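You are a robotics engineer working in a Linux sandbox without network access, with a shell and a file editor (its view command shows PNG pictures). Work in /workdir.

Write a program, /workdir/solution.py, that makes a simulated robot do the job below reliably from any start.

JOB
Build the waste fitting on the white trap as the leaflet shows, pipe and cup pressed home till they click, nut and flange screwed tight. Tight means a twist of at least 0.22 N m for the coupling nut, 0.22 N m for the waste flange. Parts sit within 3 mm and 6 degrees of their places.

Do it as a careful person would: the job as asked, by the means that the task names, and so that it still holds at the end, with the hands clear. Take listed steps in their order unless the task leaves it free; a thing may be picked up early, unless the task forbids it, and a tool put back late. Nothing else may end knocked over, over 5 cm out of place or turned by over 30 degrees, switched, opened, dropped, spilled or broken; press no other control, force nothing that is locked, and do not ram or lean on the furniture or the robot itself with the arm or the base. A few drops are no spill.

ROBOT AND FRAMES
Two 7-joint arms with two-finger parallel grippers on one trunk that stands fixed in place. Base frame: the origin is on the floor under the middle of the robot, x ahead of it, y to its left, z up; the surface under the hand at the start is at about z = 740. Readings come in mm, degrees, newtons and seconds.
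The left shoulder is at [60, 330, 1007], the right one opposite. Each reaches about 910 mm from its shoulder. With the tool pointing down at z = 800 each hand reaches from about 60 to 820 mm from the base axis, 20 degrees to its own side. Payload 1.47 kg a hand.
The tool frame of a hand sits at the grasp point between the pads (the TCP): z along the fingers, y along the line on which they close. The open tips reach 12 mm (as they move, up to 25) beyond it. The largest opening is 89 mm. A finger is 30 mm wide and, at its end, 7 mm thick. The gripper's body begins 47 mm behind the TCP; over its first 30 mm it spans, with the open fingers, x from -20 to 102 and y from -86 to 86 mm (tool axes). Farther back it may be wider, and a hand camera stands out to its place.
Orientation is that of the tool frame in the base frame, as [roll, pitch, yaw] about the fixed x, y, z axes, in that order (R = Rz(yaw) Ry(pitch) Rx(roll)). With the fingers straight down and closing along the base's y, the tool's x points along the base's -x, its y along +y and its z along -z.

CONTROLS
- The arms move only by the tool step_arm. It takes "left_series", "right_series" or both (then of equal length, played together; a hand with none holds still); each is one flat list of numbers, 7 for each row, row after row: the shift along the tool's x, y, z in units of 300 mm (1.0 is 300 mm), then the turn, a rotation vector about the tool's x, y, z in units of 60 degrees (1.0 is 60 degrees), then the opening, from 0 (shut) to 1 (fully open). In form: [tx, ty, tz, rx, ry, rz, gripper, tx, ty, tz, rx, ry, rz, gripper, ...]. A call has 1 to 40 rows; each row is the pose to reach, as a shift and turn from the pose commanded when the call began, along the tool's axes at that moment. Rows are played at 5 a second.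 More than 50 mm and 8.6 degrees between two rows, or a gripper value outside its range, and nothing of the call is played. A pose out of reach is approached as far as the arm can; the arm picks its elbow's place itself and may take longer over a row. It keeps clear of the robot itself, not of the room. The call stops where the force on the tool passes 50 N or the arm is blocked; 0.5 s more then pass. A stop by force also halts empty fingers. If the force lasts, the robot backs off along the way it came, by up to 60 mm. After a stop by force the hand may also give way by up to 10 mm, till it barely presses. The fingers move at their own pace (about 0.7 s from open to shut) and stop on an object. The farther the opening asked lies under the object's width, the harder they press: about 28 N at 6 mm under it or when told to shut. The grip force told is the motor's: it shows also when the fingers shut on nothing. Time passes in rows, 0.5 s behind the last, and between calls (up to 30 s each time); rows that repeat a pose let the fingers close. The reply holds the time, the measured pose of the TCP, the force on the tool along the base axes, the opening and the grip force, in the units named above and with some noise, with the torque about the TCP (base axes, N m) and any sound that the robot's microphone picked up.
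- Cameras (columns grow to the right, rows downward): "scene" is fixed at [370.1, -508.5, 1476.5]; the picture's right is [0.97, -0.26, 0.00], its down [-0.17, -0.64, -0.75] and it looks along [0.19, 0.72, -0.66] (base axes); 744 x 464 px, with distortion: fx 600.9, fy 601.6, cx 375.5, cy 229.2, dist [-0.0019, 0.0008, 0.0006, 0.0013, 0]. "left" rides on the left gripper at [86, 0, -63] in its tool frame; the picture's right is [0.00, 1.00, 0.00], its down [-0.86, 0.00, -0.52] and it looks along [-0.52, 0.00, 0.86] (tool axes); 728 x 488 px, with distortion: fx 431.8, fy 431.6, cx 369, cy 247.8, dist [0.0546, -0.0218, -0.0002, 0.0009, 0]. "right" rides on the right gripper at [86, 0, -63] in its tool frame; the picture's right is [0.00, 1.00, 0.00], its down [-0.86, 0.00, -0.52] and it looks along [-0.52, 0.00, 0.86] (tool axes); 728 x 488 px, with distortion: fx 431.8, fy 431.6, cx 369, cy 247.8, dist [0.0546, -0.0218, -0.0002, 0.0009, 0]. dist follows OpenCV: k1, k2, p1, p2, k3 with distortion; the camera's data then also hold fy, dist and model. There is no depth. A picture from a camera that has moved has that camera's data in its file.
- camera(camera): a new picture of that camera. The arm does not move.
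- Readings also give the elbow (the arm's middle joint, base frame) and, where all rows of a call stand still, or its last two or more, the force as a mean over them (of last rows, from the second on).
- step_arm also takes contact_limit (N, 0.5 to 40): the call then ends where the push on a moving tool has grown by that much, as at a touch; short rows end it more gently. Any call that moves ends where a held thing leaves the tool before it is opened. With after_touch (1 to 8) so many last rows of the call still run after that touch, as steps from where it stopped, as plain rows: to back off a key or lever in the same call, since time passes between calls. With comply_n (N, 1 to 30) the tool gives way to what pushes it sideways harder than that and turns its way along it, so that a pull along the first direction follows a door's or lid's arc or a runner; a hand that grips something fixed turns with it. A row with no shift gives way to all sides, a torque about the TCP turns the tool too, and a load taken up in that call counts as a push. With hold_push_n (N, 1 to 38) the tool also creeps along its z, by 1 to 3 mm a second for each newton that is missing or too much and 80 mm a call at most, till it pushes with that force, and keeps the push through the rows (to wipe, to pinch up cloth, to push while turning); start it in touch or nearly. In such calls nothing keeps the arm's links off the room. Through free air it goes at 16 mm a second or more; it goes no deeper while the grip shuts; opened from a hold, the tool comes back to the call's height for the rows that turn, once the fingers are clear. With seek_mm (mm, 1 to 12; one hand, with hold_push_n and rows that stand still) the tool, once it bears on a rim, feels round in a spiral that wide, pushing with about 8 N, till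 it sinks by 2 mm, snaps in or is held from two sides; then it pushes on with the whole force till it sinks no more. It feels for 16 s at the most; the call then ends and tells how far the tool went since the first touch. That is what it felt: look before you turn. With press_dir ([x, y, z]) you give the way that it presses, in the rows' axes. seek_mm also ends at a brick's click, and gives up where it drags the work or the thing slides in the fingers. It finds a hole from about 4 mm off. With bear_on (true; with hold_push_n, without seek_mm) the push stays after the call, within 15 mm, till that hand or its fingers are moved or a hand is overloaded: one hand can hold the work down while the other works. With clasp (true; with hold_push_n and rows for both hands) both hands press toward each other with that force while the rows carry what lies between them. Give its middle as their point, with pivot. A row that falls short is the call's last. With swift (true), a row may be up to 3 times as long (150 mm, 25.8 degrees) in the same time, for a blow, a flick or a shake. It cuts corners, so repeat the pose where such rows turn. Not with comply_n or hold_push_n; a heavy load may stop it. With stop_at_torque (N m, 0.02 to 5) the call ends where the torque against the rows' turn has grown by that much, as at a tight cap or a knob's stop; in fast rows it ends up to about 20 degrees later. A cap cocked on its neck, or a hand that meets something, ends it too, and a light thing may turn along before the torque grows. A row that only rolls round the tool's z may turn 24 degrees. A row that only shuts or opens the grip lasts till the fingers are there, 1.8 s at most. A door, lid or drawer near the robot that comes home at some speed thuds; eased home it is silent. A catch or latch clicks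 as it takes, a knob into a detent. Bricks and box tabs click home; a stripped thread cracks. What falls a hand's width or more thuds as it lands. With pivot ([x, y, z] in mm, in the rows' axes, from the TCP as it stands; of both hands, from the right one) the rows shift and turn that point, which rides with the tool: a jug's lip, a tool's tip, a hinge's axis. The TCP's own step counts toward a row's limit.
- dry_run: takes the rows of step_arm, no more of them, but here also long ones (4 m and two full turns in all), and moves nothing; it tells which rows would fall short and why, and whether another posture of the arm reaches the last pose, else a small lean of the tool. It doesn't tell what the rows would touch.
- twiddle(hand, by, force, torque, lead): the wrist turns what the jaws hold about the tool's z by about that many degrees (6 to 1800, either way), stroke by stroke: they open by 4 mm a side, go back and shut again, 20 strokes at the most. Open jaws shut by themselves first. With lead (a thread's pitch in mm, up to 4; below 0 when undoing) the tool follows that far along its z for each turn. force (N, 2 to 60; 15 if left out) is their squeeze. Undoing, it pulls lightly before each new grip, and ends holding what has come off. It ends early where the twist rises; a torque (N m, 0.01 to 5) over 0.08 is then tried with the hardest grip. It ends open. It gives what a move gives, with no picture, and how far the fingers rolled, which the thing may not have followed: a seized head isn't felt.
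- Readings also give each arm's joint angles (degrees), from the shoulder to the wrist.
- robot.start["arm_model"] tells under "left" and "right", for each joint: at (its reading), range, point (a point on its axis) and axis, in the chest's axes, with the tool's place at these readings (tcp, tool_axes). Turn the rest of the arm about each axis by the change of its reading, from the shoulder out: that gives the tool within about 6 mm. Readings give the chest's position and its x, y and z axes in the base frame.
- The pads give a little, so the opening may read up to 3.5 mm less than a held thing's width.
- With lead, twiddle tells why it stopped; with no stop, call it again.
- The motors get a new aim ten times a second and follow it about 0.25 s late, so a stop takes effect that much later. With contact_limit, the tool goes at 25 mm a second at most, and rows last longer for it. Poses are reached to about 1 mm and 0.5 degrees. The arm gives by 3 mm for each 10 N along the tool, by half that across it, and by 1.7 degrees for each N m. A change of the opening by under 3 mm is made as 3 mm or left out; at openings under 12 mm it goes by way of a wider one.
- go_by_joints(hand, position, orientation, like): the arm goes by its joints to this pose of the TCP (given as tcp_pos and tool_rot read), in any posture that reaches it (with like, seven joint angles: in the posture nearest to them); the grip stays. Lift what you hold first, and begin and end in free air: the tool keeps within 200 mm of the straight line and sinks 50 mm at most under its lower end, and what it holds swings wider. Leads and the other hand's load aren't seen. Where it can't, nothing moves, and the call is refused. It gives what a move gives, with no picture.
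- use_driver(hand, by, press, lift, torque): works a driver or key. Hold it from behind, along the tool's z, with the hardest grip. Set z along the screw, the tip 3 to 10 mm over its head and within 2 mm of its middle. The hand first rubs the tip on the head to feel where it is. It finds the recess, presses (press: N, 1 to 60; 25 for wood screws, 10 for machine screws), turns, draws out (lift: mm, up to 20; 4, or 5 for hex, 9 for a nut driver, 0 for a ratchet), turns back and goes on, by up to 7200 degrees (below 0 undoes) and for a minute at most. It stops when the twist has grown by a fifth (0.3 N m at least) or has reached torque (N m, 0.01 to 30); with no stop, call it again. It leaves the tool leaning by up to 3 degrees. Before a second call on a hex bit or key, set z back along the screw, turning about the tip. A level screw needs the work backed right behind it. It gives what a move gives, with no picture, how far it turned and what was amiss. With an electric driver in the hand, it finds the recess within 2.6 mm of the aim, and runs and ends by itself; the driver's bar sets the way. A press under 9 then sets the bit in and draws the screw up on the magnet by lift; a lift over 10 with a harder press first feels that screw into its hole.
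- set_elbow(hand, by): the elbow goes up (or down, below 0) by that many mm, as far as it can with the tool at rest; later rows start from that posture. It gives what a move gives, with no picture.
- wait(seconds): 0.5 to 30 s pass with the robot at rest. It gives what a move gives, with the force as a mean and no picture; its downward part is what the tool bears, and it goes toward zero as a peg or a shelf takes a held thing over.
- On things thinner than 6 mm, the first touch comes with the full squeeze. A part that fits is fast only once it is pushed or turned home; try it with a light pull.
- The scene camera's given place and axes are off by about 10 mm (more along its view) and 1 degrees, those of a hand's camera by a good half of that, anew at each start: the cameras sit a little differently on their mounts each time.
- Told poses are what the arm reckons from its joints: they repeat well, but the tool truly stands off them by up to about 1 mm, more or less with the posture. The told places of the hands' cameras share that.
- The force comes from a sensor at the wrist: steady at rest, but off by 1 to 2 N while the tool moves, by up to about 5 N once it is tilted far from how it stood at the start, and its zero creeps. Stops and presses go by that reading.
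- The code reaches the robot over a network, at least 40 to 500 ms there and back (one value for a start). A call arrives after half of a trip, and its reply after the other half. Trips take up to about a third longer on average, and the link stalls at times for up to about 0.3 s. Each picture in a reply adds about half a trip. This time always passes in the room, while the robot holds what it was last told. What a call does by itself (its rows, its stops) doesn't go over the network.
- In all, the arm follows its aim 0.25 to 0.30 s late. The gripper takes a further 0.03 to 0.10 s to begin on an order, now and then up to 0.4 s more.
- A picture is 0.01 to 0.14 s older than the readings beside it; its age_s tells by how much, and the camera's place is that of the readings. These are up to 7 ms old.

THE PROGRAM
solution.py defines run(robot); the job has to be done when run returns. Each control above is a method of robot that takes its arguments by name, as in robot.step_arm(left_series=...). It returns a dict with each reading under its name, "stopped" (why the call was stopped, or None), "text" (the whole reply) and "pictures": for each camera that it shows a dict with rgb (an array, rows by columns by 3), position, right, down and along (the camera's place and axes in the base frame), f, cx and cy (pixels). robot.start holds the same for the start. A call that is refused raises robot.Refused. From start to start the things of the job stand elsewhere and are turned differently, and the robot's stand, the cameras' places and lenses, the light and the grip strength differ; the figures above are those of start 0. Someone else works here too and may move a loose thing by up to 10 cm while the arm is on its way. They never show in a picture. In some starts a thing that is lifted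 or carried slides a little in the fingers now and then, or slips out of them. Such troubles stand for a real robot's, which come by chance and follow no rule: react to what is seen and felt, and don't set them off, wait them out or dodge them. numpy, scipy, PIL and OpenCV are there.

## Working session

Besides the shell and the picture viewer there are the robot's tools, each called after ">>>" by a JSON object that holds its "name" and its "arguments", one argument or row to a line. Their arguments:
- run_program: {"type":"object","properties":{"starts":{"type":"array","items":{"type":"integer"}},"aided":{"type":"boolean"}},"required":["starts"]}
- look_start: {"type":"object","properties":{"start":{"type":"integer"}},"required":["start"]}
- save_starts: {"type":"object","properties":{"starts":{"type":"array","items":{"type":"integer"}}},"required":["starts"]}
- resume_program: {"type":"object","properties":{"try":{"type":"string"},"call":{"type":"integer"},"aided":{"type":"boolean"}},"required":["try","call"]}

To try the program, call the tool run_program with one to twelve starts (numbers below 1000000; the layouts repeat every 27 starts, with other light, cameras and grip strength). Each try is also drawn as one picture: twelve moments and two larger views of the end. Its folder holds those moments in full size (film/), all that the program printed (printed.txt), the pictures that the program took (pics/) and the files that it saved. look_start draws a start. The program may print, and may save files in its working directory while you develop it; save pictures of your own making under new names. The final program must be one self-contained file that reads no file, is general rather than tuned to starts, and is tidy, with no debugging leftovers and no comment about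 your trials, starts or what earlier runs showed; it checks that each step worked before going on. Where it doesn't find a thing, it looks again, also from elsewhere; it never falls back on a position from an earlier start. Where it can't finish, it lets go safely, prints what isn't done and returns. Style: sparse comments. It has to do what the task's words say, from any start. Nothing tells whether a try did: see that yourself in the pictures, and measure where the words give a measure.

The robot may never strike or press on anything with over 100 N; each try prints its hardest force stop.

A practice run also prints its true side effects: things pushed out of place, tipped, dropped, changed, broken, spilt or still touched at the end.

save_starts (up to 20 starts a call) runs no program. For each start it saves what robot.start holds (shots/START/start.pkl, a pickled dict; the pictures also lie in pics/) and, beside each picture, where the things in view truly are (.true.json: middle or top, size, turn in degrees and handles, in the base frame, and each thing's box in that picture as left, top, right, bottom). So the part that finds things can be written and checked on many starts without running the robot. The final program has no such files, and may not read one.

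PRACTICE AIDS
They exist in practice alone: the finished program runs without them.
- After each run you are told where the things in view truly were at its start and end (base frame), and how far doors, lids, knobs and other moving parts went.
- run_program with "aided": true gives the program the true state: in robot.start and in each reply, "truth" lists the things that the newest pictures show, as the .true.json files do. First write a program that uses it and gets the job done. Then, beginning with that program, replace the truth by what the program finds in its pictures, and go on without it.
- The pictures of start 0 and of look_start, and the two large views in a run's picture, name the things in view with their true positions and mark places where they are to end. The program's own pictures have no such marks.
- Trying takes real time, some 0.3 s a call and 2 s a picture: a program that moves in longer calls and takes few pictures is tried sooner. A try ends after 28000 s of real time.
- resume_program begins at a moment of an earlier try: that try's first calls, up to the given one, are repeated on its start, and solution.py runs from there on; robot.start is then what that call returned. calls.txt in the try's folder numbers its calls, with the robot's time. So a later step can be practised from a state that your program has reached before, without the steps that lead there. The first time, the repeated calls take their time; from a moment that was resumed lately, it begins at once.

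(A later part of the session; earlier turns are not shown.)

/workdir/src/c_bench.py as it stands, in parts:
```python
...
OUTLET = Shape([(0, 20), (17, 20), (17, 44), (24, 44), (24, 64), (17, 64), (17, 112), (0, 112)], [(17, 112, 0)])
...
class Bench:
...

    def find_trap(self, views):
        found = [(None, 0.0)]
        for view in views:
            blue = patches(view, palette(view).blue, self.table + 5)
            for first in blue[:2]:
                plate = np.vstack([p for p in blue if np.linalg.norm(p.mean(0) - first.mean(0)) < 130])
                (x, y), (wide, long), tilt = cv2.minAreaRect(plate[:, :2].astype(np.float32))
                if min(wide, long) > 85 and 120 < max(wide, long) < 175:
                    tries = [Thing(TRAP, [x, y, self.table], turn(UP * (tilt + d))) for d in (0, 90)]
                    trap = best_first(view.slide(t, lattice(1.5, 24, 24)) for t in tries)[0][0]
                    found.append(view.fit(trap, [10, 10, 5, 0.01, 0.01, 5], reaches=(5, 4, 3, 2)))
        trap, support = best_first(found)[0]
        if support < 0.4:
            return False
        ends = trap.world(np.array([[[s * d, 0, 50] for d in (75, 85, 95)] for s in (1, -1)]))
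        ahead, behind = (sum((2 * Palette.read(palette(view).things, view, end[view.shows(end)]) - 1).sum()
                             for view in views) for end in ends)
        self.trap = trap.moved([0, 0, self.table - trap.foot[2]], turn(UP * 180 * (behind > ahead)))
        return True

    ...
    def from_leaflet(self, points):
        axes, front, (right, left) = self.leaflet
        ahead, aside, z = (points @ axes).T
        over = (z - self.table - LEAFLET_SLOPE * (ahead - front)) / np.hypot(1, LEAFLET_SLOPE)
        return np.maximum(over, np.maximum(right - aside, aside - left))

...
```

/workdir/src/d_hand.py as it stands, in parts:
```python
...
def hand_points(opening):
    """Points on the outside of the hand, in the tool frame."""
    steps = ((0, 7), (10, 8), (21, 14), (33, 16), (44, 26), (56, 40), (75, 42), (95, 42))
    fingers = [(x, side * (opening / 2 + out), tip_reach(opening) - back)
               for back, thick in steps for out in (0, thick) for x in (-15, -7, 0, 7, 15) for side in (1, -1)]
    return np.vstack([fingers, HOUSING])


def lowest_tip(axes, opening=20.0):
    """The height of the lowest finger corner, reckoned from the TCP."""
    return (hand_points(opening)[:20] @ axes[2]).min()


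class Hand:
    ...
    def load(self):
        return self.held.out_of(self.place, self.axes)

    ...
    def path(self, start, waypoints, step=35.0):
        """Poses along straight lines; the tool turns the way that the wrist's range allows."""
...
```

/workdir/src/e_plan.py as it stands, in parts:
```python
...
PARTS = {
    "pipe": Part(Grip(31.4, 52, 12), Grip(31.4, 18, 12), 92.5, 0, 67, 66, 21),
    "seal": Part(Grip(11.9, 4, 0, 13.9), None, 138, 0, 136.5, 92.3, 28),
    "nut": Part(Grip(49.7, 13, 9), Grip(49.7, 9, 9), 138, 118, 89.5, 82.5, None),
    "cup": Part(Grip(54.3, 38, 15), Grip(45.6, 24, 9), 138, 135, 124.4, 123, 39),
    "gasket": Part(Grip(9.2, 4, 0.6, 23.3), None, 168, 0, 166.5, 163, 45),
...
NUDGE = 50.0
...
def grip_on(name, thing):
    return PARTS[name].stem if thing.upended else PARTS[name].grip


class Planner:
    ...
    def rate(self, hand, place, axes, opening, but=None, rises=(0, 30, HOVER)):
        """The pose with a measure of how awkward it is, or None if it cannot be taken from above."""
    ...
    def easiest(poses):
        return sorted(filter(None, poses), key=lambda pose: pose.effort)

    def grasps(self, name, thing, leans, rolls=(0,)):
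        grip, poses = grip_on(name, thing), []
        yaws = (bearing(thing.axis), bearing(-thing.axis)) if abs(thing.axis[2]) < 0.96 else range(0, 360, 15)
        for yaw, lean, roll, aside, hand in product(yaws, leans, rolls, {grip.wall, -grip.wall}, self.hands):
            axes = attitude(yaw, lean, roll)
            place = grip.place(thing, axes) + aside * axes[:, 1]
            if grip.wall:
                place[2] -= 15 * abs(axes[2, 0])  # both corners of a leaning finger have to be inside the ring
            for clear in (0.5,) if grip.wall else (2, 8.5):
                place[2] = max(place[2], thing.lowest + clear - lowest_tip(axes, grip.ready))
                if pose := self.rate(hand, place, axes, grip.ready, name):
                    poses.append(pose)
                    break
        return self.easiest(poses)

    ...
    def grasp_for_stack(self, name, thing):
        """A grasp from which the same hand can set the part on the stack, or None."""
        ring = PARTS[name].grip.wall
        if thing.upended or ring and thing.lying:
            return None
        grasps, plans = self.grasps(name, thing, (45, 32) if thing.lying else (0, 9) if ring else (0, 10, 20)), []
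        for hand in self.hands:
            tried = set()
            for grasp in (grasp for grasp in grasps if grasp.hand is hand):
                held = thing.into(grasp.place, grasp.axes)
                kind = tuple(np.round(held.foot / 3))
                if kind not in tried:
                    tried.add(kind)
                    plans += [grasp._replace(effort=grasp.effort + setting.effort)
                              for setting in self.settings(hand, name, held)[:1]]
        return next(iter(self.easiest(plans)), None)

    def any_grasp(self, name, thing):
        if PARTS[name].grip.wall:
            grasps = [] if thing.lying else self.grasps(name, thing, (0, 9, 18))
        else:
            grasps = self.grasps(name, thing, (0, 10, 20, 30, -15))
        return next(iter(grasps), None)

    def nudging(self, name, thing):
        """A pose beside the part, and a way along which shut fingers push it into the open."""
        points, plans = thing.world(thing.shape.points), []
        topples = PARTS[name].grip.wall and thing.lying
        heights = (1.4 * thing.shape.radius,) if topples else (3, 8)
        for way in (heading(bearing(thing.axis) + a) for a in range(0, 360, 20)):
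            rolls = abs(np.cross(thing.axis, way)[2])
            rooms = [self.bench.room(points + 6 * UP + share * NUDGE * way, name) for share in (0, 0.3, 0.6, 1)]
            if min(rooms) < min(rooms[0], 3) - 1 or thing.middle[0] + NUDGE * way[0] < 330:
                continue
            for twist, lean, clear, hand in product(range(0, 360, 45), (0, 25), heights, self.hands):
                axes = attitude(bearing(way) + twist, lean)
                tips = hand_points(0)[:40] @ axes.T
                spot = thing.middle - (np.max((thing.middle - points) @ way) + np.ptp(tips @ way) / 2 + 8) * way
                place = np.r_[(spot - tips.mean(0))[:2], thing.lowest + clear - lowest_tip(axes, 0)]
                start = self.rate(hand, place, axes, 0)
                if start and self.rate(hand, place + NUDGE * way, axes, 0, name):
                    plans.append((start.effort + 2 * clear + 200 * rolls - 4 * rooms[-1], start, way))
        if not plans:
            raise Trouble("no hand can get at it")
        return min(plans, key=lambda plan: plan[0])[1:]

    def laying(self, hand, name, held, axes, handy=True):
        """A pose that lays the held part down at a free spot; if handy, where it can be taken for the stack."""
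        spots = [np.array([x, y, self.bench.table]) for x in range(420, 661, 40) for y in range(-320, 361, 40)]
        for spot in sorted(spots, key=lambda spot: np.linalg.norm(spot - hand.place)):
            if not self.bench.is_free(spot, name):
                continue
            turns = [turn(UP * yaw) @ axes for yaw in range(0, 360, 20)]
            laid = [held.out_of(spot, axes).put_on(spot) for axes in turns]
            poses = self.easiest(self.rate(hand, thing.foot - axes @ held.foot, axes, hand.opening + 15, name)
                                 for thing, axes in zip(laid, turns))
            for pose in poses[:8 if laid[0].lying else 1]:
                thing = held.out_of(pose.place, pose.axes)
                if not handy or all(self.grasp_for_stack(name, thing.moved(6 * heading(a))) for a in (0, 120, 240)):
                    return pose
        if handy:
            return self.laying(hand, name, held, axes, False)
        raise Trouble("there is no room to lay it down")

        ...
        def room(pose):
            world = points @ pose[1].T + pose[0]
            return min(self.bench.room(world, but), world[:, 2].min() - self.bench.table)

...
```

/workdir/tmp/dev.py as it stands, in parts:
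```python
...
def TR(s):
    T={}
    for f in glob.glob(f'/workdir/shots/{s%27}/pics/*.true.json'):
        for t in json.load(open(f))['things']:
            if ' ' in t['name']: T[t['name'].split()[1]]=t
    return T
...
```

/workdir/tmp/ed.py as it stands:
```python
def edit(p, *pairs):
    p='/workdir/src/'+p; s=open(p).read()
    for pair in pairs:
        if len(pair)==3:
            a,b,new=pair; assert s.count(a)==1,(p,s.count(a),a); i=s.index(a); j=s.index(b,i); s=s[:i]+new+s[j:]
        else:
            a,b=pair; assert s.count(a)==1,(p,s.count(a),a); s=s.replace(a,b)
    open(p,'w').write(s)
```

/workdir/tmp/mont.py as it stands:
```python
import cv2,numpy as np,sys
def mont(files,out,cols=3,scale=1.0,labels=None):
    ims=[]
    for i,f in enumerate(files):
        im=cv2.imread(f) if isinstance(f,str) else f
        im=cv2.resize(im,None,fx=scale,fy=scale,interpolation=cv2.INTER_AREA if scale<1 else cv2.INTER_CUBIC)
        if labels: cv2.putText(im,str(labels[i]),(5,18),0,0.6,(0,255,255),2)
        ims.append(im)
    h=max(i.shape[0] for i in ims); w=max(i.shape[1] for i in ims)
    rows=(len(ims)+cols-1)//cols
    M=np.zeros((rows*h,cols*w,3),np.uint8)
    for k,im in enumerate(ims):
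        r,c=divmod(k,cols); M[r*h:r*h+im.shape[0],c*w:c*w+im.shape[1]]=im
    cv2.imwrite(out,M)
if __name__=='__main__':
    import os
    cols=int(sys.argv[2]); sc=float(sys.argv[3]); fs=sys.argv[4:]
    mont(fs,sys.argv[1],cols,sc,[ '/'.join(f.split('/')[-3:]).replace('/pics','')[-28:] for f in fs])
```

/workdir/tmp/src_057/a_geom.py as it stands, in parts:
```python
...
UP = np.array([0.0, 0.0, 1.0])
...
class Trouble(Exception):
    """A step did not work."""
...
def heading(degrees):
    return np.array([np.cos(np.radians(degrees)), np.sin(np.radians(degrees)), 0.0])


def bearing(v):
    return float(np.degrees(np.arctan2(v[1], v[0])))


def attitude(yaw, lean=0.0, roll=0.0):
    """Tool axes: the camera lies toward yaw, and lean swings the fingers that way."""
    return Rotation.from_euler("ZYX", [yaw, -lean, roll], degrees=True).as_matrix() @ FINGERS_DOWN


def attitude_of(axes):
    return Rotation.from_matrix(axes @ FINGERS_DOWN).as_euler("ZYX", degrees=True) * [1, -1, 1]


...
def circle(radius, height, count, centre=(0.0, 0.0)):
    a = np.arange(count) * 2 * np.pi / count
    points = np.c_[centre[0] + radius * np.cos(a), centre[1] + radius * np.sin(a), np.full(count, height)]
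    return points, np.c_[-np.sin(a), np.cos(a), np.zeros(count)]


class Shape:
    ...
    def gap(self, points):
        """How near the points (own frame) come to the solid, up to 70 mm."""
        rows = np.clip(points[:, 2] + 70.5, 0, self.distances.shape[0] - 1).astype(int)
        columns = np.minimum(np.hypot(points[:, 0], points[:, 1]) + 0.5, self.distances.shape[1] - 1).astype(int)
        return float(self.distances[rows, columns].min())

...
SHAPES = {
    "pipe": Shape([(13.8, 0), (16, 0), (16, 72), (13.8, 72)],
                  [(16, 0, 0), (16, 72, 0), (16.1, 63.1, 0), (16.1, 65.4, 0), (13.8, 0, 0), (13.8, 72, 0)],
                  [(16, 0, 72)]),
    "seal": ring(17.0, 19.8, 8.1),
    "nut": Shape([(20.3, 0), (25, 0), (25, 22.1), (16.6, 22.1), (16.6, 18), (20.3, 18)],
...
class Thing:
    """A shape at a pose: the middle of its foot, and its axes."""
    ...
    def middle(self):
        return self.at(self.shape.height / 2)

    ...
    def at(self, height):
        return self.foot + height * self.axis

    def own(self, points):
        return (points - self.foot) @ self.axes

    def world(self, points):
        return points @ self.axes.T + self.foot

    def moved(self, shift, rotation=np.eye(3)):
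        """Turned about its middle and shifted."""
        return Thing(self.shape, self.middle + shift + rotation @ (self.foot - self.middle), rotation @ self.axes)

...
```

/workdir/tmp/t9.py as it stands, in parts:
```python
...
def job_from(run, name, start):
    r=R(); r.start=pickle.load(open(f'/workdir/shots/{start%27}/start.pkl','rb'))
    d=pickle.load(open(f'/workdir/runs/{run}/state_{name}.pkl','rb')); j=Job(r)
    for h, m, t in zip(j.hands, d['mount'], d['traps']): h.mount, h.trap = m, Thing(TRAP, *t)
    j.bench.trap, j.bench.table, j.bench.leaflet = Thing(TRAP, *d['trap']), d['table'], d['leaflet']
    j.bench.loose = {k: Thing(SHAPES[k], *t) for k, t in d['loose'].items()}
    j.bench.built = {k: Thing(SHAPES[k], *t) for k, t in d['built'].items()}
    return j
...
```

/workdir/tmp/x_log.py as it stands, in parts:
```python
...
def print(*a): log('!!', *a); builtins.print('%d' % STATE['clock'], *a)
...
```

View /workdir/runs/061_start109/film.png

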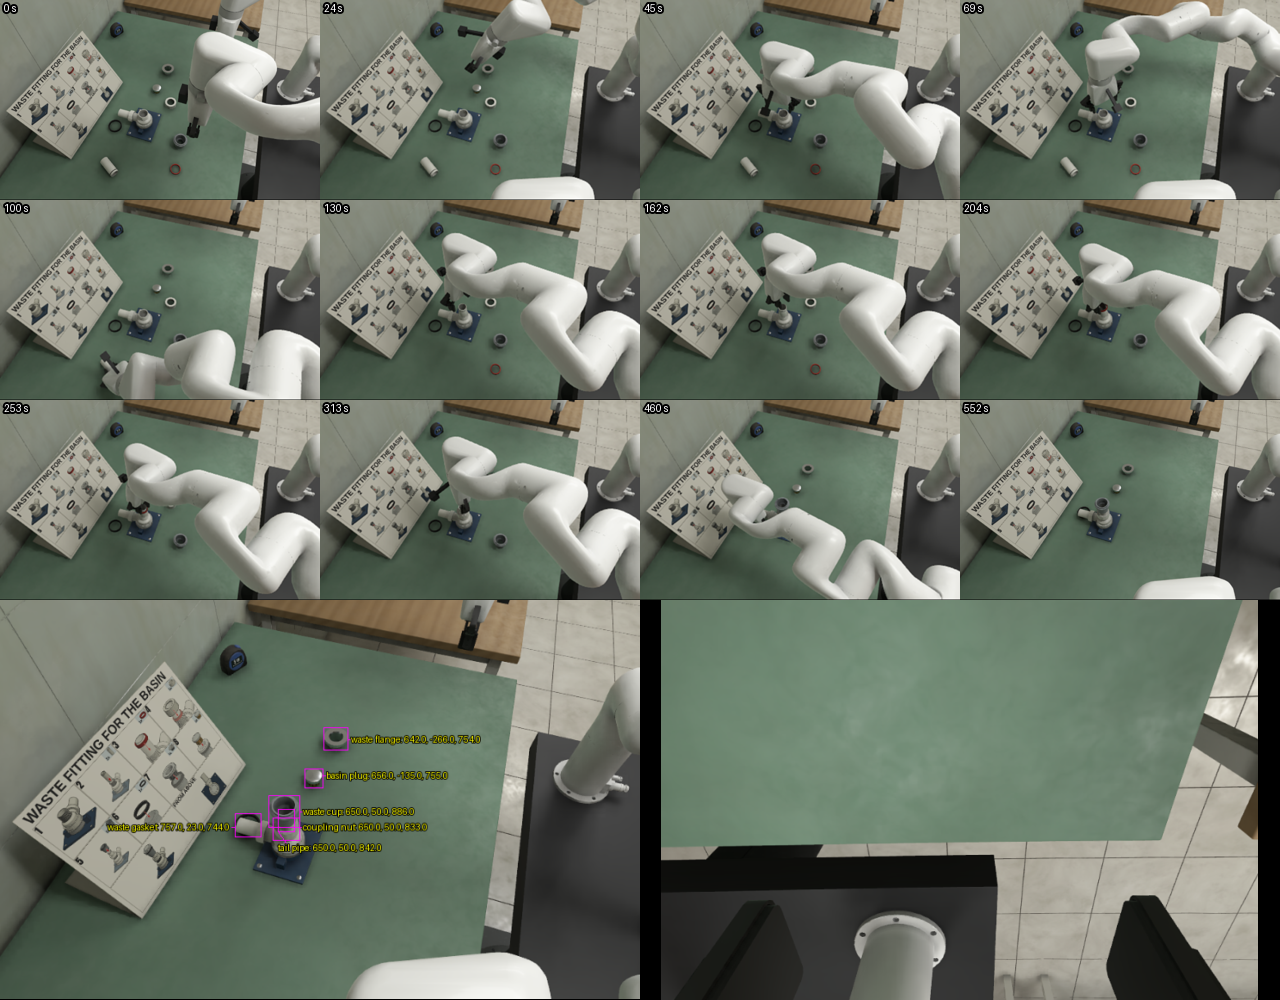

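```bash
cd /workdir && cat tmp/t9.py; cat tmp/dev.py | head -60; ls tmp; ls runs/061_start109; grep -h leaflet runs/061*/log.txt | head -20; sed -n 1,60p tmp/x_log.py
```

```text
from dev import *
import pickle
class R: pass
def job_from(run, name, start):
    r=R(); r.start=pickle.load(open(f'/workdir/shots/{start%27}/start.pkl','rb'))
    d=pickle.load(open(f'/workdir/runs/{run}/state_{name}.pkl','rb')); j=Job(r)
    for h, m, t in zip(j.hands, d['mount'], d['traps']): h.mount, h.trap = m, Thing(TRAP, *t)
    j.bench.trap, j.bench.table, j.bench.leaflet = Thing(TRAP, *d['trap']), d['table'], d['leaflet']
    j.bench.loose = {k: Thing(SHAPES[k], *t) for k, t in d['loose'].items()}
    j.bench.built = {k: Thing(SHAPES[k], *t) for k, t in d['built'].items()}
    return j
if __name__=='__main__':
    j=job_from('047_start7','pipe',7); b=j.bench; th=b.loose['pipe']
    print(b.trap.foot, bearing(b.trap.axes[:,0]), th.foot, th.axis)
    for grip in (12,20,28,36,44,52,60):
      for lean in (0,18,30,45):
        for yaw in (bearing(th.axis), bearing(-th.axis)):
            axes=attitude(yaw,lean); place=th.at(grip)+(12-tip_reach(31.4))*axes[:,2]
            pts=hand_points(46.4)@axes.T+place
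            rs=[min(t.shape.gap(t.own(pts+r*UP)) for r in (0,30,60)) for t in b.fixed()]
            ft=np.abs(b.trap.own(pts))
            print(grip,lean,round(yaw),np.array(rs),[round((ft-box).max(1).min(),1) for box in ([55,70,5],[12,53,32])], [h.chain.solve(place,axes) is not None for h in j.hands]) if lean in (0,45) else 0
import sys,glob,time,json,pickle; sys.path.insert(0,'/workdir/tmp')
exec(''.join(open(f).read() for f in sorted(glob.glob('/workdir/src/[a-z]_*.py'))))
from cam0 import load
from mont import mont
np.set_printoptions(precision=2,suppress=True,linewidth=170)
CAM=np.array([[0,1,0],[-.8559,0,-.5172],[-.5172,0,.8559]]).T
def V(f,m=np.zeros(6),w=88.8):
    p=load(f); v=View(p,m)
    if 'scene' not in f:
        R=v.told[1]@CAM.T; v.hand=(v.told[0]-R@[86,0,-63.5],R,w)
    return v
def TR(s):
    T={}
    for f in glob.glob(f'/workdir/shots/{s%27}/pics/*.true.json'):
        for t in json.load(open(f))['things']:
            if ' ' in t['name']: T[t['name'].split()[1]]=t
    return T
def draw(v,things,others=(),sc=1):
    im=cv2.resize(np.clip(v.image[...,::-1]*1.2,0,255).astype('u1'),None,fx=sc,fy=sc)
    for t in things:
        for p in (v.pixels(t.world(v.outline(t,others)[0]))+.5)*sc-.5: cv2.circle(im,(int(round(p[0])),int(round(p[1]))),0 if sc==1 else 1,(0,255,255),-1)
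    return im
at.py
build.sh
cam0.py
dev.py
ed.py
geo.py
geo_parts.py
geo_pipe.py
geo_trap.py
lib0.py
m.png
m1.png
mont.py
o1.txt
o2.txt
pal27.png
pal28.png
pal29.png
pal30.png
pal31.png
pal32.png
pal33.png
pal34.png
pal35.png
pal36.png
pal37.png
pal38.png
src_035
src_047
src_057
summ.py
t1.py
t10.py
t11.py
t12.py
t13.py
t14.py
t2.py
t3.py
t4.py
t5.py
t6.py
t7.py
t8.py
t9.py
trap8.pkl
v.png
x1.py
x2.py
x3.py
x4.py
x_common.py
x_drop.py
x_log.py
x_over.py
x_resume.py
x_survey.py
calls.txt
film
film.png
log.txt
pics
printed.txt
solution.py
state_cup.pkl
state_gasket.pkl
state_nut.pkl
state_pipe.pkl
state_seal.pkl


# ---- dev logging
np.set_printoptions(precision=1, suppress=True, linewidth=200)
STATE = {'name': None, 'truth': {}, 'clock': 0}
import builtins
LOGF = open('log.txt', 'w')
def log(*a): builtins.print('%4d' % STATE['clock'], *a, file=LOGF, flush=True)
def print(*a): log('!!', *a); builtins.print('%d' % STATE['clock'], *a)
_note = Hand.note
def _loud(self, reply):
    STATE['clock'] = reply['clock']
    extra = [l for l in reply['text'].split('\n') if not l.startswith(('left_', 'right_', 'chest', 'clock', 'left joints', 'right joints')) and 'as much as was asked' not in l]
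    if extra and reply['clock'] > 0: log('  >>', [e.split('; the commanded')[0][:200] for e in extra])
    return _note(self, reply)
Hand.note = _loud
def _look(self):
    reply = self.robot.camera(camera=self.side)
    STATE['truth'] = {t['name'].split()[-1]: t for t in reply.get('truth') or []}
    return View(reply['pictures'][self.side], self.mount, (self.place, self.axes, self.opening))
Hand.look = _look
def vs_truth(thing):
    t = STATE['truth'].get(STATE['name'])
    return '' if t is None or thing is None else 'err %s tilt %.0f/%s' % (thing.middle - t['centre'], angle_between(thing.axis, UP), t['tilt'])
def wrapm(cls, fn, before=None, after=None):
    old = getattr(cls, fn)
    def new(self, *a, **k):
        if before: before(self, *a, **k)
        r = old(self, *a, **k)
        if after: after(self, r, *a, **k)
        return r
    setattr(cls, fn, new)
_fit = View.fit
def _fit2(self, *a, **k):
    r = _fit(self, *a, **k); STATE.setdefault('sup', []).append(round(r[1], 2)); return r
View.fit = _fit2
def tell(h): return '%s %s %s w%.1f F%s' % (h.side[0], h.place, attitude_of(h.axes).round(), h.opening, h.force)
wrapm(Job, 'fit', lambda j, n: (STATE.update(name=n), log('==', n)))
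wrapm(Job, 'calibrate', after=lambda j, r, h: log('calib', h.side, h.mount, h.trap.foot))
wrapm(Bench, 'update', after=lambda b, r, *a: log('loose', ' '.join('%s(%d,%d%s)' % (n, *t.middle[:2], '' if t.axis[2] > .8 else ',t%.0f b%.0f' % (angle_between(t.axis, UP), bearing(t.axis))) for n, t in b.loose.items())))
wrapm(Job, 'take', lambda j, n, g: log('take', g.hand.side, g.place, attitude_of(g.axes).round(), 'effort %.0f' % g.effort))
wrapm(Job, 'check_load', lambda j, h: STATE.update(was=h.held), lambda j, r, h: log('  load', h.held.middle - STATE['was'].middle, 'turn %.1f' % angle_between(h.held.axis, STATE['was'].axis), STATE['sup'][-2:], 'w', h.opening, vs_truth(h.load)))
wrapm(Job, 'on_stack', after=lambda j, r, h, n: log('  stack', r and r.foot - h.trap.foot, STATE['sup'][-1], vs_truth(r)))
wrapm(Job, 'let_go', lambda j, h, n: log('  let go', tell(h), h.held and h.load.foot - h.trap.foot))
wrapm(Job, 'lay_down', lambda j, h, n, *a, **k: log('lay down'))
wrapm(Hand, 'push', after=lambda h, r, f, *a, **k: f > 2 and log('  push', f, k or '', 'tips', h.tips - h.trap.foot, 'w', h.opening, h.force))
wrapm(Hand, 'repose', lambda h, *a: STATE['clock'] > 10 and log('  repose', h.joints.round()))

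import pickle
def _dump(j, n):
    T = lambda t: t and (t.foot, t.axes)
    pickle.dump(dict(mount=[h.mount for h in j.hands], traps=[T(h.trap) for h in j.hands], trap=T(j.bench.trap), table=j.bench.table, leaflet=j.bench.leaflet,
                     loose={k: T(t) for k, t in j.bench.loose.items()}, built={k: T(t) for k, t in j.bench.built.items()}, active=j.hands.index(j.active)), open('state_%s.pkl' % n, 'wb'))
    log('state', n, 'after call', STATE['calls'])
wrapm(Job, 'complete', _dump)
def restore(robot, path):
    d = pickle.load(open(path, 'rb')); j = Job(robot)
    for h, m, t in zip(j.hands, d['mount'], d['traps']): h.mount, h.trap = m, Thing(TRAP, *t)
    j.bench.trap, j.bench.table, j.bench.leaflet = Thing(TRAP, *d['trap']), d['table'], d['leaflet']
    j.bench.loose = {k: Thing(SHAPES[k], *t) for k, t in d['loose'].items()}
```

```bash
cd /workdir/tmp && cat > t15.py <<'EOF'
from t9 import *
import re
# layouts and co-worker moves seen
for d in sorted(glob.glob('/workdir/runs/0[56][157]_*')):
    try: s=int(d.split('start')[1]); j=job_from(d.split('/')[-1],'pipe',s)
    except Exception as e: continue
    b=j.bench; ax,front,ends=b.leaflet
    T=TR(s)
    far=max((np.array(t['centre'])@ax[:,0]-front,n) for n,t in T.items() if n in SHAPES)
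    print(d.split('/')[-1], s%27, b.trap.foot[:2], 'outlet %.0f'%bearing(b.trap.axes[:,0]), 'leaflet %.0f at %.0f'%(bearing(ax[:,0]),front), ends.round(), 'trap->leaflet %.0f'%(front-b.trap.foot@ax[:,0]), 'nearest part %.0f %s'%far)
EOF
python t15.py; grep -h -B3 -A4 "no longer" ../runs/05[57]_*/log.txt ../runs/061*/log.txt | grep -E "take|loose|longer" | cut -c1-170 | head -80
```

```text
055_start75 21 [599.94  50.45] outlet -0 leaflet 6 at 801 [-264.  171.] trap->leaflet 199 nearest part -78 seal
055_start76 22 [600.08  50.05] outlet -0 leaflet -4 at 762 [-111.  320.] trap->leaflet 167 nearest part -76 cup
055_start77 23 [600.12  49.61] outlet -0 leaflet 5 at 787 [-308.  124.] trap->leaflet 185 nearest part -75 pipe
055_start78 24 [599.88  49.76] outlet -0 leaflet 5 at 784 [-290.  147.] trap->leaflet 182 nearest part -96 seal
055_start79 25 [650.55 100.15] outlet 0 leaflet 3 at 842 [-267.  170.] trap->leaflet 187 nearest part -73 nut
055_start80 26 [599.87  50.32] outlet 0 leaflet -7 at 802 [-147.  284.] trap->leaflet 213 nearest part -35 seal
057_start81 0 [600.19 100.54] outlet -0 leaflet -2 at 762 [-139.  294.] trap->leaflet 166 nearest part -61 nut
057_start82 1 [649.76  49.85] outlet 0 leaflet -6 at 837 [-51. 380.] trap->leaflet 196 nearest part -86 gasket
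057_start83 2 [599.68 -50.19] outlet -0 leaflet 4 at 758 [-303.  129.] trap->leaflet 164 nearest part -56 seal
057_start84 3 [599.68  50.67] outlet 0 leaflet -2 at 776 [-247.  185.] trap->leaflet 179 nearest part -45 pipe
057_start85 4 [599.04 -50.24] outlet -1 leaflet -1 at 807 [-296.  134.] trap->leaflet 207 nearest part -88 plug
057_start86 5 [649.97  50.05] outlet 0 leaflet -7 at 818 [ 40. 474.] trap->leaflet 179 nearest part -101 nut
057_start87 6 [599.87  50.05] outlet 0 leaflet -6 at 786 [-183.  249.] trap->leaflet 194 nearest part -68 seal
057_start88 7 [600.33  99.86] outlet -0 leaflet 3 at 769 [-137.  295.] trap->leaflet 164 nearest part -94 flange
057_start89 8 [600.12  49.98] outlet -0 leaflet -3 at 784 [-72. 360.] trap->leaflet 188 nearest part 23 flange
057_start90 9 [600.17 149.68] outlet -0 leaflet 2 at 803 [-43. 383.] trap->leaflet 198 nearest part -73 pipe
057_start91 10 [599.94 100.04] outlet 0 leaflet -4 at 806 [-32. 401.] trap->leaflet 214 nearest part -78 plug
057_start92 11 [600.22 -50.2 ] outlet 0 leaflet -4 at 798 [-224.  210.] trap->leaflet 196 nearest part -76 flange
061_start101 20 [649.77  -0.06] outlet 0 leaflet -5 at 840 [-154.  280.] trap->leaflet 192 nearest part -124 flange
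061_start102 21 [599.5   50.11] outlet 0 leaflet 7 at 800 [-281.  149.] trap->leaflet 198 nearest part -73 seal
061_start103 22 [599.47  49.74] outlet -0 leaflet -4 at 762 [-114.  320.] trap->leaflet 167 nearest part -76 cup
061_start104 23 [599.17  49.5 ] outlet -0 leaflet 5 at 786 [-308.  126.] trap->leaflet 185 nearest part -74 pipe
061_start105 24 [599.6  50.7] outlet -0 leaflet 5 at 784 [-286.  150.] trap->leaflet 182 nearest part -96 seal
061_start106 25 [649.46 100.3 ] outlet 1 leaflet 3 at 842 [-263.  171.] trap->leaflet 188 nearest part -73 nut
061_start107 26 [599.84  49.83] outlet 0 leaflet -7 at 802 [-150.  286.] trap->leaflet 213 nearest part -36 seal
061_start108 0 [600.23  99.42] outlet -0 leaflet -1 at 763 [-156.  277.] trap->leaflet 165 nearest part -55 nut
061_start109 1 [649.83  49.63] outlet -0 leaflet -5 at 839 [-67. 360.] trap->leaflet 195 nearest part -84 gasket
061_start110 2 [600.33 -50.88] outlet -0 leaflet 4 at 759 [-304.  128.] trap->leaflet 164 nearest part -57 seal
061_start111 3 [599.77  49.72] outlet -0 leaflet -2 at 775 [-249.  186.] trap->leaflet 178 nearest part -45 pipe
061_start112 4 [599.44 -50.2 ] outlet -0 leaflet -1 at 809 [-296.  135.] trap->leaflet 208 nearest part -90 plug
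 480 take right [ 694.  -154.5  785.3] [15. -0.  0.] effort 0
 488 !! cup: it is no longer where it was
 492 loose gasket(701,-330) cup(702,-79) plug(576,-121) flange(477,-249)
 492 take right [702.  -79.9 785.3] [15. -0.  0.] effort 0
  81 take right [513.7  34.6 769. ] [104.  45.   0.] effort 189
  98 !! pipe: it is no longer where it was
 113 loose seal(495,210) pipe(463,6,t90 b-102) gasket(644,-141) cup(685,310) nut(768,51) flange(610,-241) plug(728,-129)
 113 take right [458.4 -17.4 769. ] [78. 45.  0.] effort 188
 153 take left [571.7 203.5 768.7] [-15.  -0.   0.] effort 8
 161 !! seal: it is no longer where it was
 165 loose seal(569,148) gasket(509,-175) cup(606,-171) nut(715,96) flange(703,-384) plug(712,-177)
 165 take left [573.1 161.9 768.7] [-15.  -0.   0.] effort 8
 497 take left [498.8 105.6 771.9] [-30.  -0.   0.] effort 6
 501 !! flange: it is no longer where it was
 505 loose flange(413,151) plug(693,-213)
 505 take left [413.8 151.1 771.9] [-30.  -0.   0.] effort 6
 418 take right [ 527.4 -239.7  784.4] [15. 10.  0.] effort 41
 428 !! cup: it is no longer where it was
 432 loose cup(509,-190) plug(552,-146) gasket(442,114) flange(679,-66)
 432 take left [ 509.8 -190.6  784.6] [-120.   -0.    0.] effort 4
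  71 take left [519.  340.4 768.6] [-30.  45.   0.] effort 185
  97 !! pipe: it is no longer where it was
 104 loose seal(613,442) pipe(581,277,t90 b143) cup(519,217) gasket(621,-76) plug(725,-64) nut(688,319) flange(662,-201)
 104 take left [561.8 292.1 768.5] [-37.  45.   0.] effort 191
 387 take right [682.6 -66.  784.6] [30. -0.  0.] effort 1
 398 !! cup: it is no longer where it was
 402 loose cup(606,-80) gasket(559,-127) flange(441,3) plug(325,-78)
 402 take right [606.5 -80.4 784.7] [30. -0.  0.] effort 1
 454 take left [745.  105.1 768.1] [-105.    9.    0.] effort 71
 462 !! gasket: it is no longer where it was
 470 loose gasket(756,22) flange(641,-267) plug(656,-136)
  63 take left [677.2 206.8 768.4] [11. -0.  0.] effort 2
  90 !! pipe: it is no longer where it was
  94 loose pipe(601,201,t90 b11) seal(701,48) nut(580,90) cup(425,-50) gasket(707,-375) flange(469,-155) plug(492,-305)
  94 take left [617.  204.1 768.4] [11. -0.  0.] effort 1
 119 loose gasket(455,155) seal(567,203) pipe(657,231,t90 b-112) cup(702,-37) flange(676,-137) nut(482,2) plug(468,-226)
 119 take left [651.5 216.8 768.2] [68. -0.  0.] effort 4
 125 !! pipe: it is no longer where it was
 130 loose gasket(455,155) seal(567,203) pipe(660,240,t90 b69) cup(702,-37) flange(676,-137) nut(482,2) plug(468,-226)
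 130 take left [669.2 263.3 768.5] [-111.   45.   -0.] effort 189
 347 take left [715.7  96.  766.6] [-15.  -0.   0.] effort 10
 356 !! nut: it is no longer where it was
 362 loose nut(703,184) gasket(511,-176) cup(608,-170) flange(704,-383) plug(715,-177)
 362 take left [703.9 184.9 766.5] [-15.  -0.   0.] effort 9
```

```bash
cd /workdir/tmp && cat > t16.py <<'EOF'
from t9 import *
import sys
from multiprocessing import Pool
RUNS=sorted(glob.glob('/workdir/runs/055_*')+glob.glob('/workdir/runs/057_*')+glob.glob('/workdir/runs/061_*'))
def solid(t):
    s=t.shape; P=[circle(r,h,24)[0] for (r0,h0),(r1,h1) in zip(s.outline,np.roll(s.outline,1,0)) for r,h in zip(np.linspace(r0,r1,2+int(abs(h1-h0)//8)),np.linspace(h0,h1,2+int(abs(h1-h0)//8)))]
    return t.world(np.vstack(P))
def setup(run,name):
    s=int(run.split('start')[1]); j=job_from(run.split('/')[-1],'pipe',s); b=j.bench
    for n in PARTS:
        if n==name: break
        b.loose.pop(n,None); b.built[n]=Thing(SHAPES[n],b.trap.at(PARTS[n].home))
    return j
def case(seed):
    rng=np.random.default_rng(seed); run=RUNS[rng.integers(len(RUNS))]; name=list(PARTS)[rng.integers(7)]
    j=setup(run,name); b=j.bench
    if name not in b.loose: return None
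    for _ in range(50):
        t=b.loose[name].moved(rng.uniform(50,100)*heading(rng.uniform(0,360)))
        P=solid(t); P[:,2]=np.maximum(P[:,2],b.table+1)
        if b.room(P,name)>=2 and t.middle[0]>310: break
    else: return None
    b.loose[name]=t
    return j,name,run
def one(seed):
    c=case(seed)
    if c is None: return None
    j,name,run=c; b=j.bench; t=b.loose[name]
    if j.planner.any_grasp(name,t) or j.planner.grasp_for_stack(name,t): r='grasp'
    else:
        try: j.planner.nudging(name,t); r='nudge'
        except Trouble: r='none'
    return seed,r,name,run.split('/')[-1],b.trap.own(t.middle)[:2].round().tolist(),round(float(b.from_leaflet(t.middle[None])[0]))
if __name__=='__main__':
    t0=time.time()
    with Pool(2) as p: R=[r for r in p.map(one,range(int(sys.argv[1]))) if r]
    from collections import Counter
    print(Counter(r[1] for r in R),time.time()-t0)
    for r in R:
        if r[1]!='grasp': print(r)
    pickle.dump([r[0] for r in R if r[1]!='grasp'],open('hard.pkl','wb'))
EOF
OMP_NUM_THREADS=1 timeout 560 python t16.py 1200
```

```text
Counter({'grasp': 1181, 'nudge': 12, 'none': 7}) 531.9014000892639
(67, 'none', 'nut', '061_start106', [92.0, 18.0], 86)
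(226, 'none', 'gasket', '061_start109', [130.0, -5.0], 57)
(239, 'nudge', 'pipe', '061_start107', [177.0, 31.0], 43)
(323, 'none', 'seal', '061_start107', [292.0, 170.0], 41)
(352, 'none', 'seal', '057_start83', [114.0, 23.0], 43)
(391, 'nudge', 'pipe', '055_start80', [129.0, -40.0], 75)
(407, 'nudge', 'seal', '055_start80', [265.0, 176.0], 46)
(484, 'nudge', 'pipe', '061_start111', [208.0, 135.0], 27)
(586, 'nudge', 'seal', '061_start107', [279.0, 186.0], 55)
(602, 'none', 'seal', '055_start80', [280.0, 187.0], 59)
(740, 'nudge', 'seal', '055_start80', [270.0, 239.0], 109)
(759, 'nudge', 'pipe', '061_start105', [54.0, 90.0], 110)
(783, 'none', 'seal', '061_start110', [77.0, 30.0], 74)
(836, 'nudge', 'pipe', '057_start87', [54.0, 178.0], 143)
(929, 'none', 'seal', '057_start83', [109.0, 23.0], 47)
(995, 'nudge', 'pipe', '061_start107', [98.0, -41.0], 102)
(1009, 'nudge', 'pipe', '061_start104', [131.0, 50.0], 51)
(1046, 'nudge', 'pipe', '055_start75', [-173.0, -124.0], 332)
(1089, 'nudge', 'pipe', '055_start80', [151.0, -3.0], 61)
```

```bash
cd /workdir/tmp && cat > /tmp/e2.py <<'EOF'
import sys; sys.path.insert(0,'/workdir/tmp')
from ed import edit
edit('e_plan.py',
('''    def any_grasp(self, name, thing):''','''    def laying(''','''    def any_grasp(self, name, thing):
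        return next(iter(self.grasps(name, thing, (0, 9, 18) if PARTS[name].grip.wall else (0, 10, 20, 30, -15))), None)

    def pushes(self, name, thing, way):
        """The poses from which shut fingers push the part that way."""
        behind, poses = np.max((thing.middle - thing.world(thing.shape.points)) @ way), []
        heights = (1.4 * thing.shape.radius,) if PARTS[name].grip.wall and thing.lying else (3, 8)
        for twist, lean, clear, hand in product(range(0, 360, 45), (0, 25, 45), heights, self.hands):
            axes = attitude(bearing(way) + twist, lean)
            tips = hand_points(0)[:40] @ axes.T
            spot = thing.middle - (behind + np.ptp(tips @ way) / 2 + 8) * way - tips.mean(0)
            poses.append(self.rate(hand, np.r_[spot[:2], thing.lowest + clear - lowest_tip(axes, 0)], axes, 0))
        return self.easiest(poses)

    def nudging(self, name, thing):
        """A pose, an opening and a way with which the fingers push or draw the part into the open."""
        points, ready, plans = thing.world(thing.shape.points), grip_on(name, thing).ready, []
        grasps = self.grasps(name, thing, (0, 15, 30, 45, 58, -15, -30))
        for way in (heading(bearing(thing.axis) + a) for a in range(0, 360, 20)):
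            rooms = [self.bench.room(points + 6 * UP + share * NUDGE * way, name) for share in (0, 0.3, 0.6, 1)]
            goal = thing.moved(NUDGE * way)
            if min(rooms) < min(rooms[0], 3) - 1 or goal.middle[0] < 330:
                continue
            rolls = abs(np.cross(thing.axis, way)[2])
            merit = 4 * rooms[-1] - 4 * max(0, goal.middle[0] - 750) - 200 * self.bench.covers(goal)
            draws = [grasp for grasp in grasps if (grasp.place - thing.middle) @ way > 0.6 * PARTS[name].grip.wall
                     or not PARTS[name].grip.wall]
            for poses, opening, cost in ((self.pushes(name, thing, way), 0, 200 * rolls), (draws, ready, 40)):
                free = (pose for pose in poses if all(
                    self.rate(pose.hand, pose.place + share * NUDGE * way, pose.axes, opening, name)
                    for share in (1, 0.6, 0.3)))
                if pose := next(free, None):
                    plans.append((pose.effort + cost - merit, pose, opening, way))
        if not plans:
            raise Trouble("no hand can get at it")
        return min(plans, key=lambda plan: plan[0])[1:]

'''),
('''        grip, poses = grip_on(name, thing), []
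''','''        grip, poses = grip_on(name, thing), []
        if grip.wall and thing.lying:
            return []
'''),
('''        if thing.upended or ring and thing.lying:
''','''        if thing.upended:
'''))
edit('c_bench.py',
('''    def find_trap(''','''    def covers(self, thing):
        """Whether the thing lies partly under the trap's outlet."""
        points = self.trap.own(thing.world(thing.shape.points))
        under = points[points[:, 2] < 35] * [1, 1, 0]
        return len(under) > 0 and OUTLET.gap(under[:, ::-1]) < 1

    def find_trap('''))
EOF
python /tmp/e2.py; cat > t17.py <<'EOF'
from t16 import *
def sim(seed):
    c=case(seed)
    if c is None: return None
    j,name,run=c; b=j.bench; out=[]; t0=time.time()
    start=b.trap.own(b.loose[name].middle)[:2].round().tolist()
    for k in range(4):
        t=b.loose[name]
        if not b.covers(t) and (j.planner.any_grasp(name,t) or j.planner.grasp_for_stack(name,t)): out.append('OK'); break
        try: p,o,w=j.planner.nudging(name,t)
        except Trouble: out.append('NONE'); break
        out.append(('draw' if o else 'push',round(bearing(w)),attitude_of(p.axes).round().tolist()))
        b.loose[name]=t.moved(w*(NUDGE-(3 if o else 8)))
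    return seed,name,run.split('/')[-1],start,out,round(time.time()-t0)
def covered(seed):
    c=case(seed)
    return seed if c and c[0].bench.covers(c[0].bench.loose[c[1]]) else None
if __name__=='__main__':
    with Pool(2) as p:
        cov=[s for s in p.map(covered,range(2400)) if s is not None]; print(len(cov))
        for r in p.imap(sim,sorted(set(pickle.load(open('hard.pkl','rb'))+cov))): print(r,flush=True)
EOF
OMP_NUM_THREADS=1 timeout 560 python t17.py
```

```text
25
(67, 'nut', '061_start106', [92.0, 18.0], ['NONE'], 3)
(226, 'gasket', '061_start109', [130.0, -5.0], [('draw', -105, [75.0, 58.0, -0.0]), 'OK'], 3)
(239, 'pipe', '061_start107', [177.0, 31.0], [('push', 105, [-30.0, 25.0, 0.0]), 'OK'], 1)
(323, 'seal', '061_start107', [292.0, 170.0], [('draw', 138, [-30.0, 45.0, 0.0]), 'OK'], 2)
(352, 'seal', '057_start83', [114.0, 23.0], ['NONE'], 2)
(391, 'pipe', '055_start80', [129.0, -40.0], [('push', -155, [-20.0, 25.0, -0.0]), ('push', -15, [75.0, 25.0, 0.0]), 'OK'], 5)
(407, 'seal', '055_start80', [265.0, 176.0], [('draw', 131, [-15.0, 30.0, -0.0]), 'OK'], 3)
(484, 'pipe', '061_start111', [208.0, 135.0], [('push', 29, [29.0, 25.0, 0.0]), ('push', -151, [-16.0, 45.0, 0.0]), ('push', 29, [29.0, 25.0, 0.0]), ('push', -151, [-16.0, 45.0, 0.0])], 5)
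(520, 'seal', '057_start83', [97.0, 36.0], [('draw', 72, [-75.0, 15.0, 0.0]), 'OK'], 4)
(586, 'seal', '061_start107', [279.0, 186.0], [('draw', 138, [-15.0, 30.0, -0.0]), 'OK'], 2)
(599, 'gasket', '061_start109', [106.0, -39.0], [('draw', -85, [45.0, 15.0, 0.0]), 'OK'], 4)
(602, 'seal', '055_start80', [280.0, 187.0], [('draw', 131, [-15.0, 30.0, -0.0]), 'OK'], 3)
(637, 'nut', '055_start79', [117.0, 1.0], ['NONE'], 3)
(685, 'gasket', '061_start109', [88.0, -32.0], [('draw', -65, [45.0, 30.0, 0.0]), 'OK'], 3)
(740, 'seal', '055_start80', [270.0, 239.0], [('draw', 171, [0.0, 30.0, 0.0]), 'OK'], 4)
(759, 'pipe', '061_start105', [54.0, 90.0], [('push', -3, [-3.0, -0.0, 0.0]), 'OK'], 1)
(783, 'seal', '061_start110', [77.0, 30.0], [('draw', 46, [-90.0, 45.0, 0.0]), 'OK'], 3)
(836, 'pipe', '057_start87', [54.0, 178.0], [('push', 103, [-77.0, -0.0, 0.0]), 'OK'], 3)
(929, 'seal', '057_start83', [109.0, 23.0], ['NONE'], 2)
(995, 'pipe', '061_start107', [98.0, -41.0], [('push', 5, [95.0, 25.0, -0.0]), ('draw', -95, [-35.0, 15.0, -0.0]), 'OK'], 7)
(1009, 'pipe', '061_start104', [131.0, 50.0], [('push', 127, [37.0, 25.0, -0.0]), 'OK'], 2)
(1046, 'pipe', '055_start75', [-173.0, -124.0], [('push', -113, [67.0, -0.0, 0.0]), 'OK'], 4)
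(1089, 'pipe', '055_start80', [151.0, -3.0], [('push', 145, [-35.0, 25.0, 0.0]), 'NONE'], 4)
(1291, 'seal', '057_start83', [113.0, 23.0], ['NONE'], 3)
(1310, 'seal', '057_start89', [97.0, -2.0], ['NONE'], 3)
(1352, 'gasket', '061_start109', [133.0, -24.0], [('draw', -105, [60.0, 30.0, 0.0]), 'OK'], 3)
(1387, 'pipe', '061_start104', [100.0, 47.0], [('push', -53, [-53.0, -0.0, 0.0]), 'NONE'], 4)
(1601, 'seal', '057_start83', [99.0, 14.0], ['NONE'], 2)
(1614, 'nut', '061_start106', [123.0, 12.0], [('draw', 72, [30.0, 15.0, 0.0]), 'OK'], 4)
(1632, 'gasket', '057_start82', [113.0, -14.0], [('draw', -101, [75.0, 58.0, -0.0]), 'OK'], 3)
(1668, 'gasket', '061_start109', [102.0, -9.0], ['NONE'], 2)
(1687, 'gasket', '061_start109', [136.0, -11.0], [('draw', -125, [60.0, 45.0, 0.0]), 'OK'], 3)
(1698, 'gasket', '057_start82', [119.0, -8.0], [('draw', -101, [75.0, 58.0, -0.0]), 'OK'], 3)
(1846, 'gasket', '061_start109', [116.0, -43.0], [('draw', -105, [45.0, 30.0, 0.0]), 'OK'], 4)
(1927, 'gasket', '057_start81', [108.0, -32.0], [('draw', -87, [60.0, 15.0, 0.0]), 'OK'], 3)
(2013, 'seal', '057_start89', [101.0, -33.0], [('draw', -68, [90.0, 30.0, -0.0]), 'OK'], 4)
(2179, 'pipe', '055_start77', [101.0, 44.0], [('push', -53, [-53.0, -0.0, 0.0]), 'NONE'], 4)
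```

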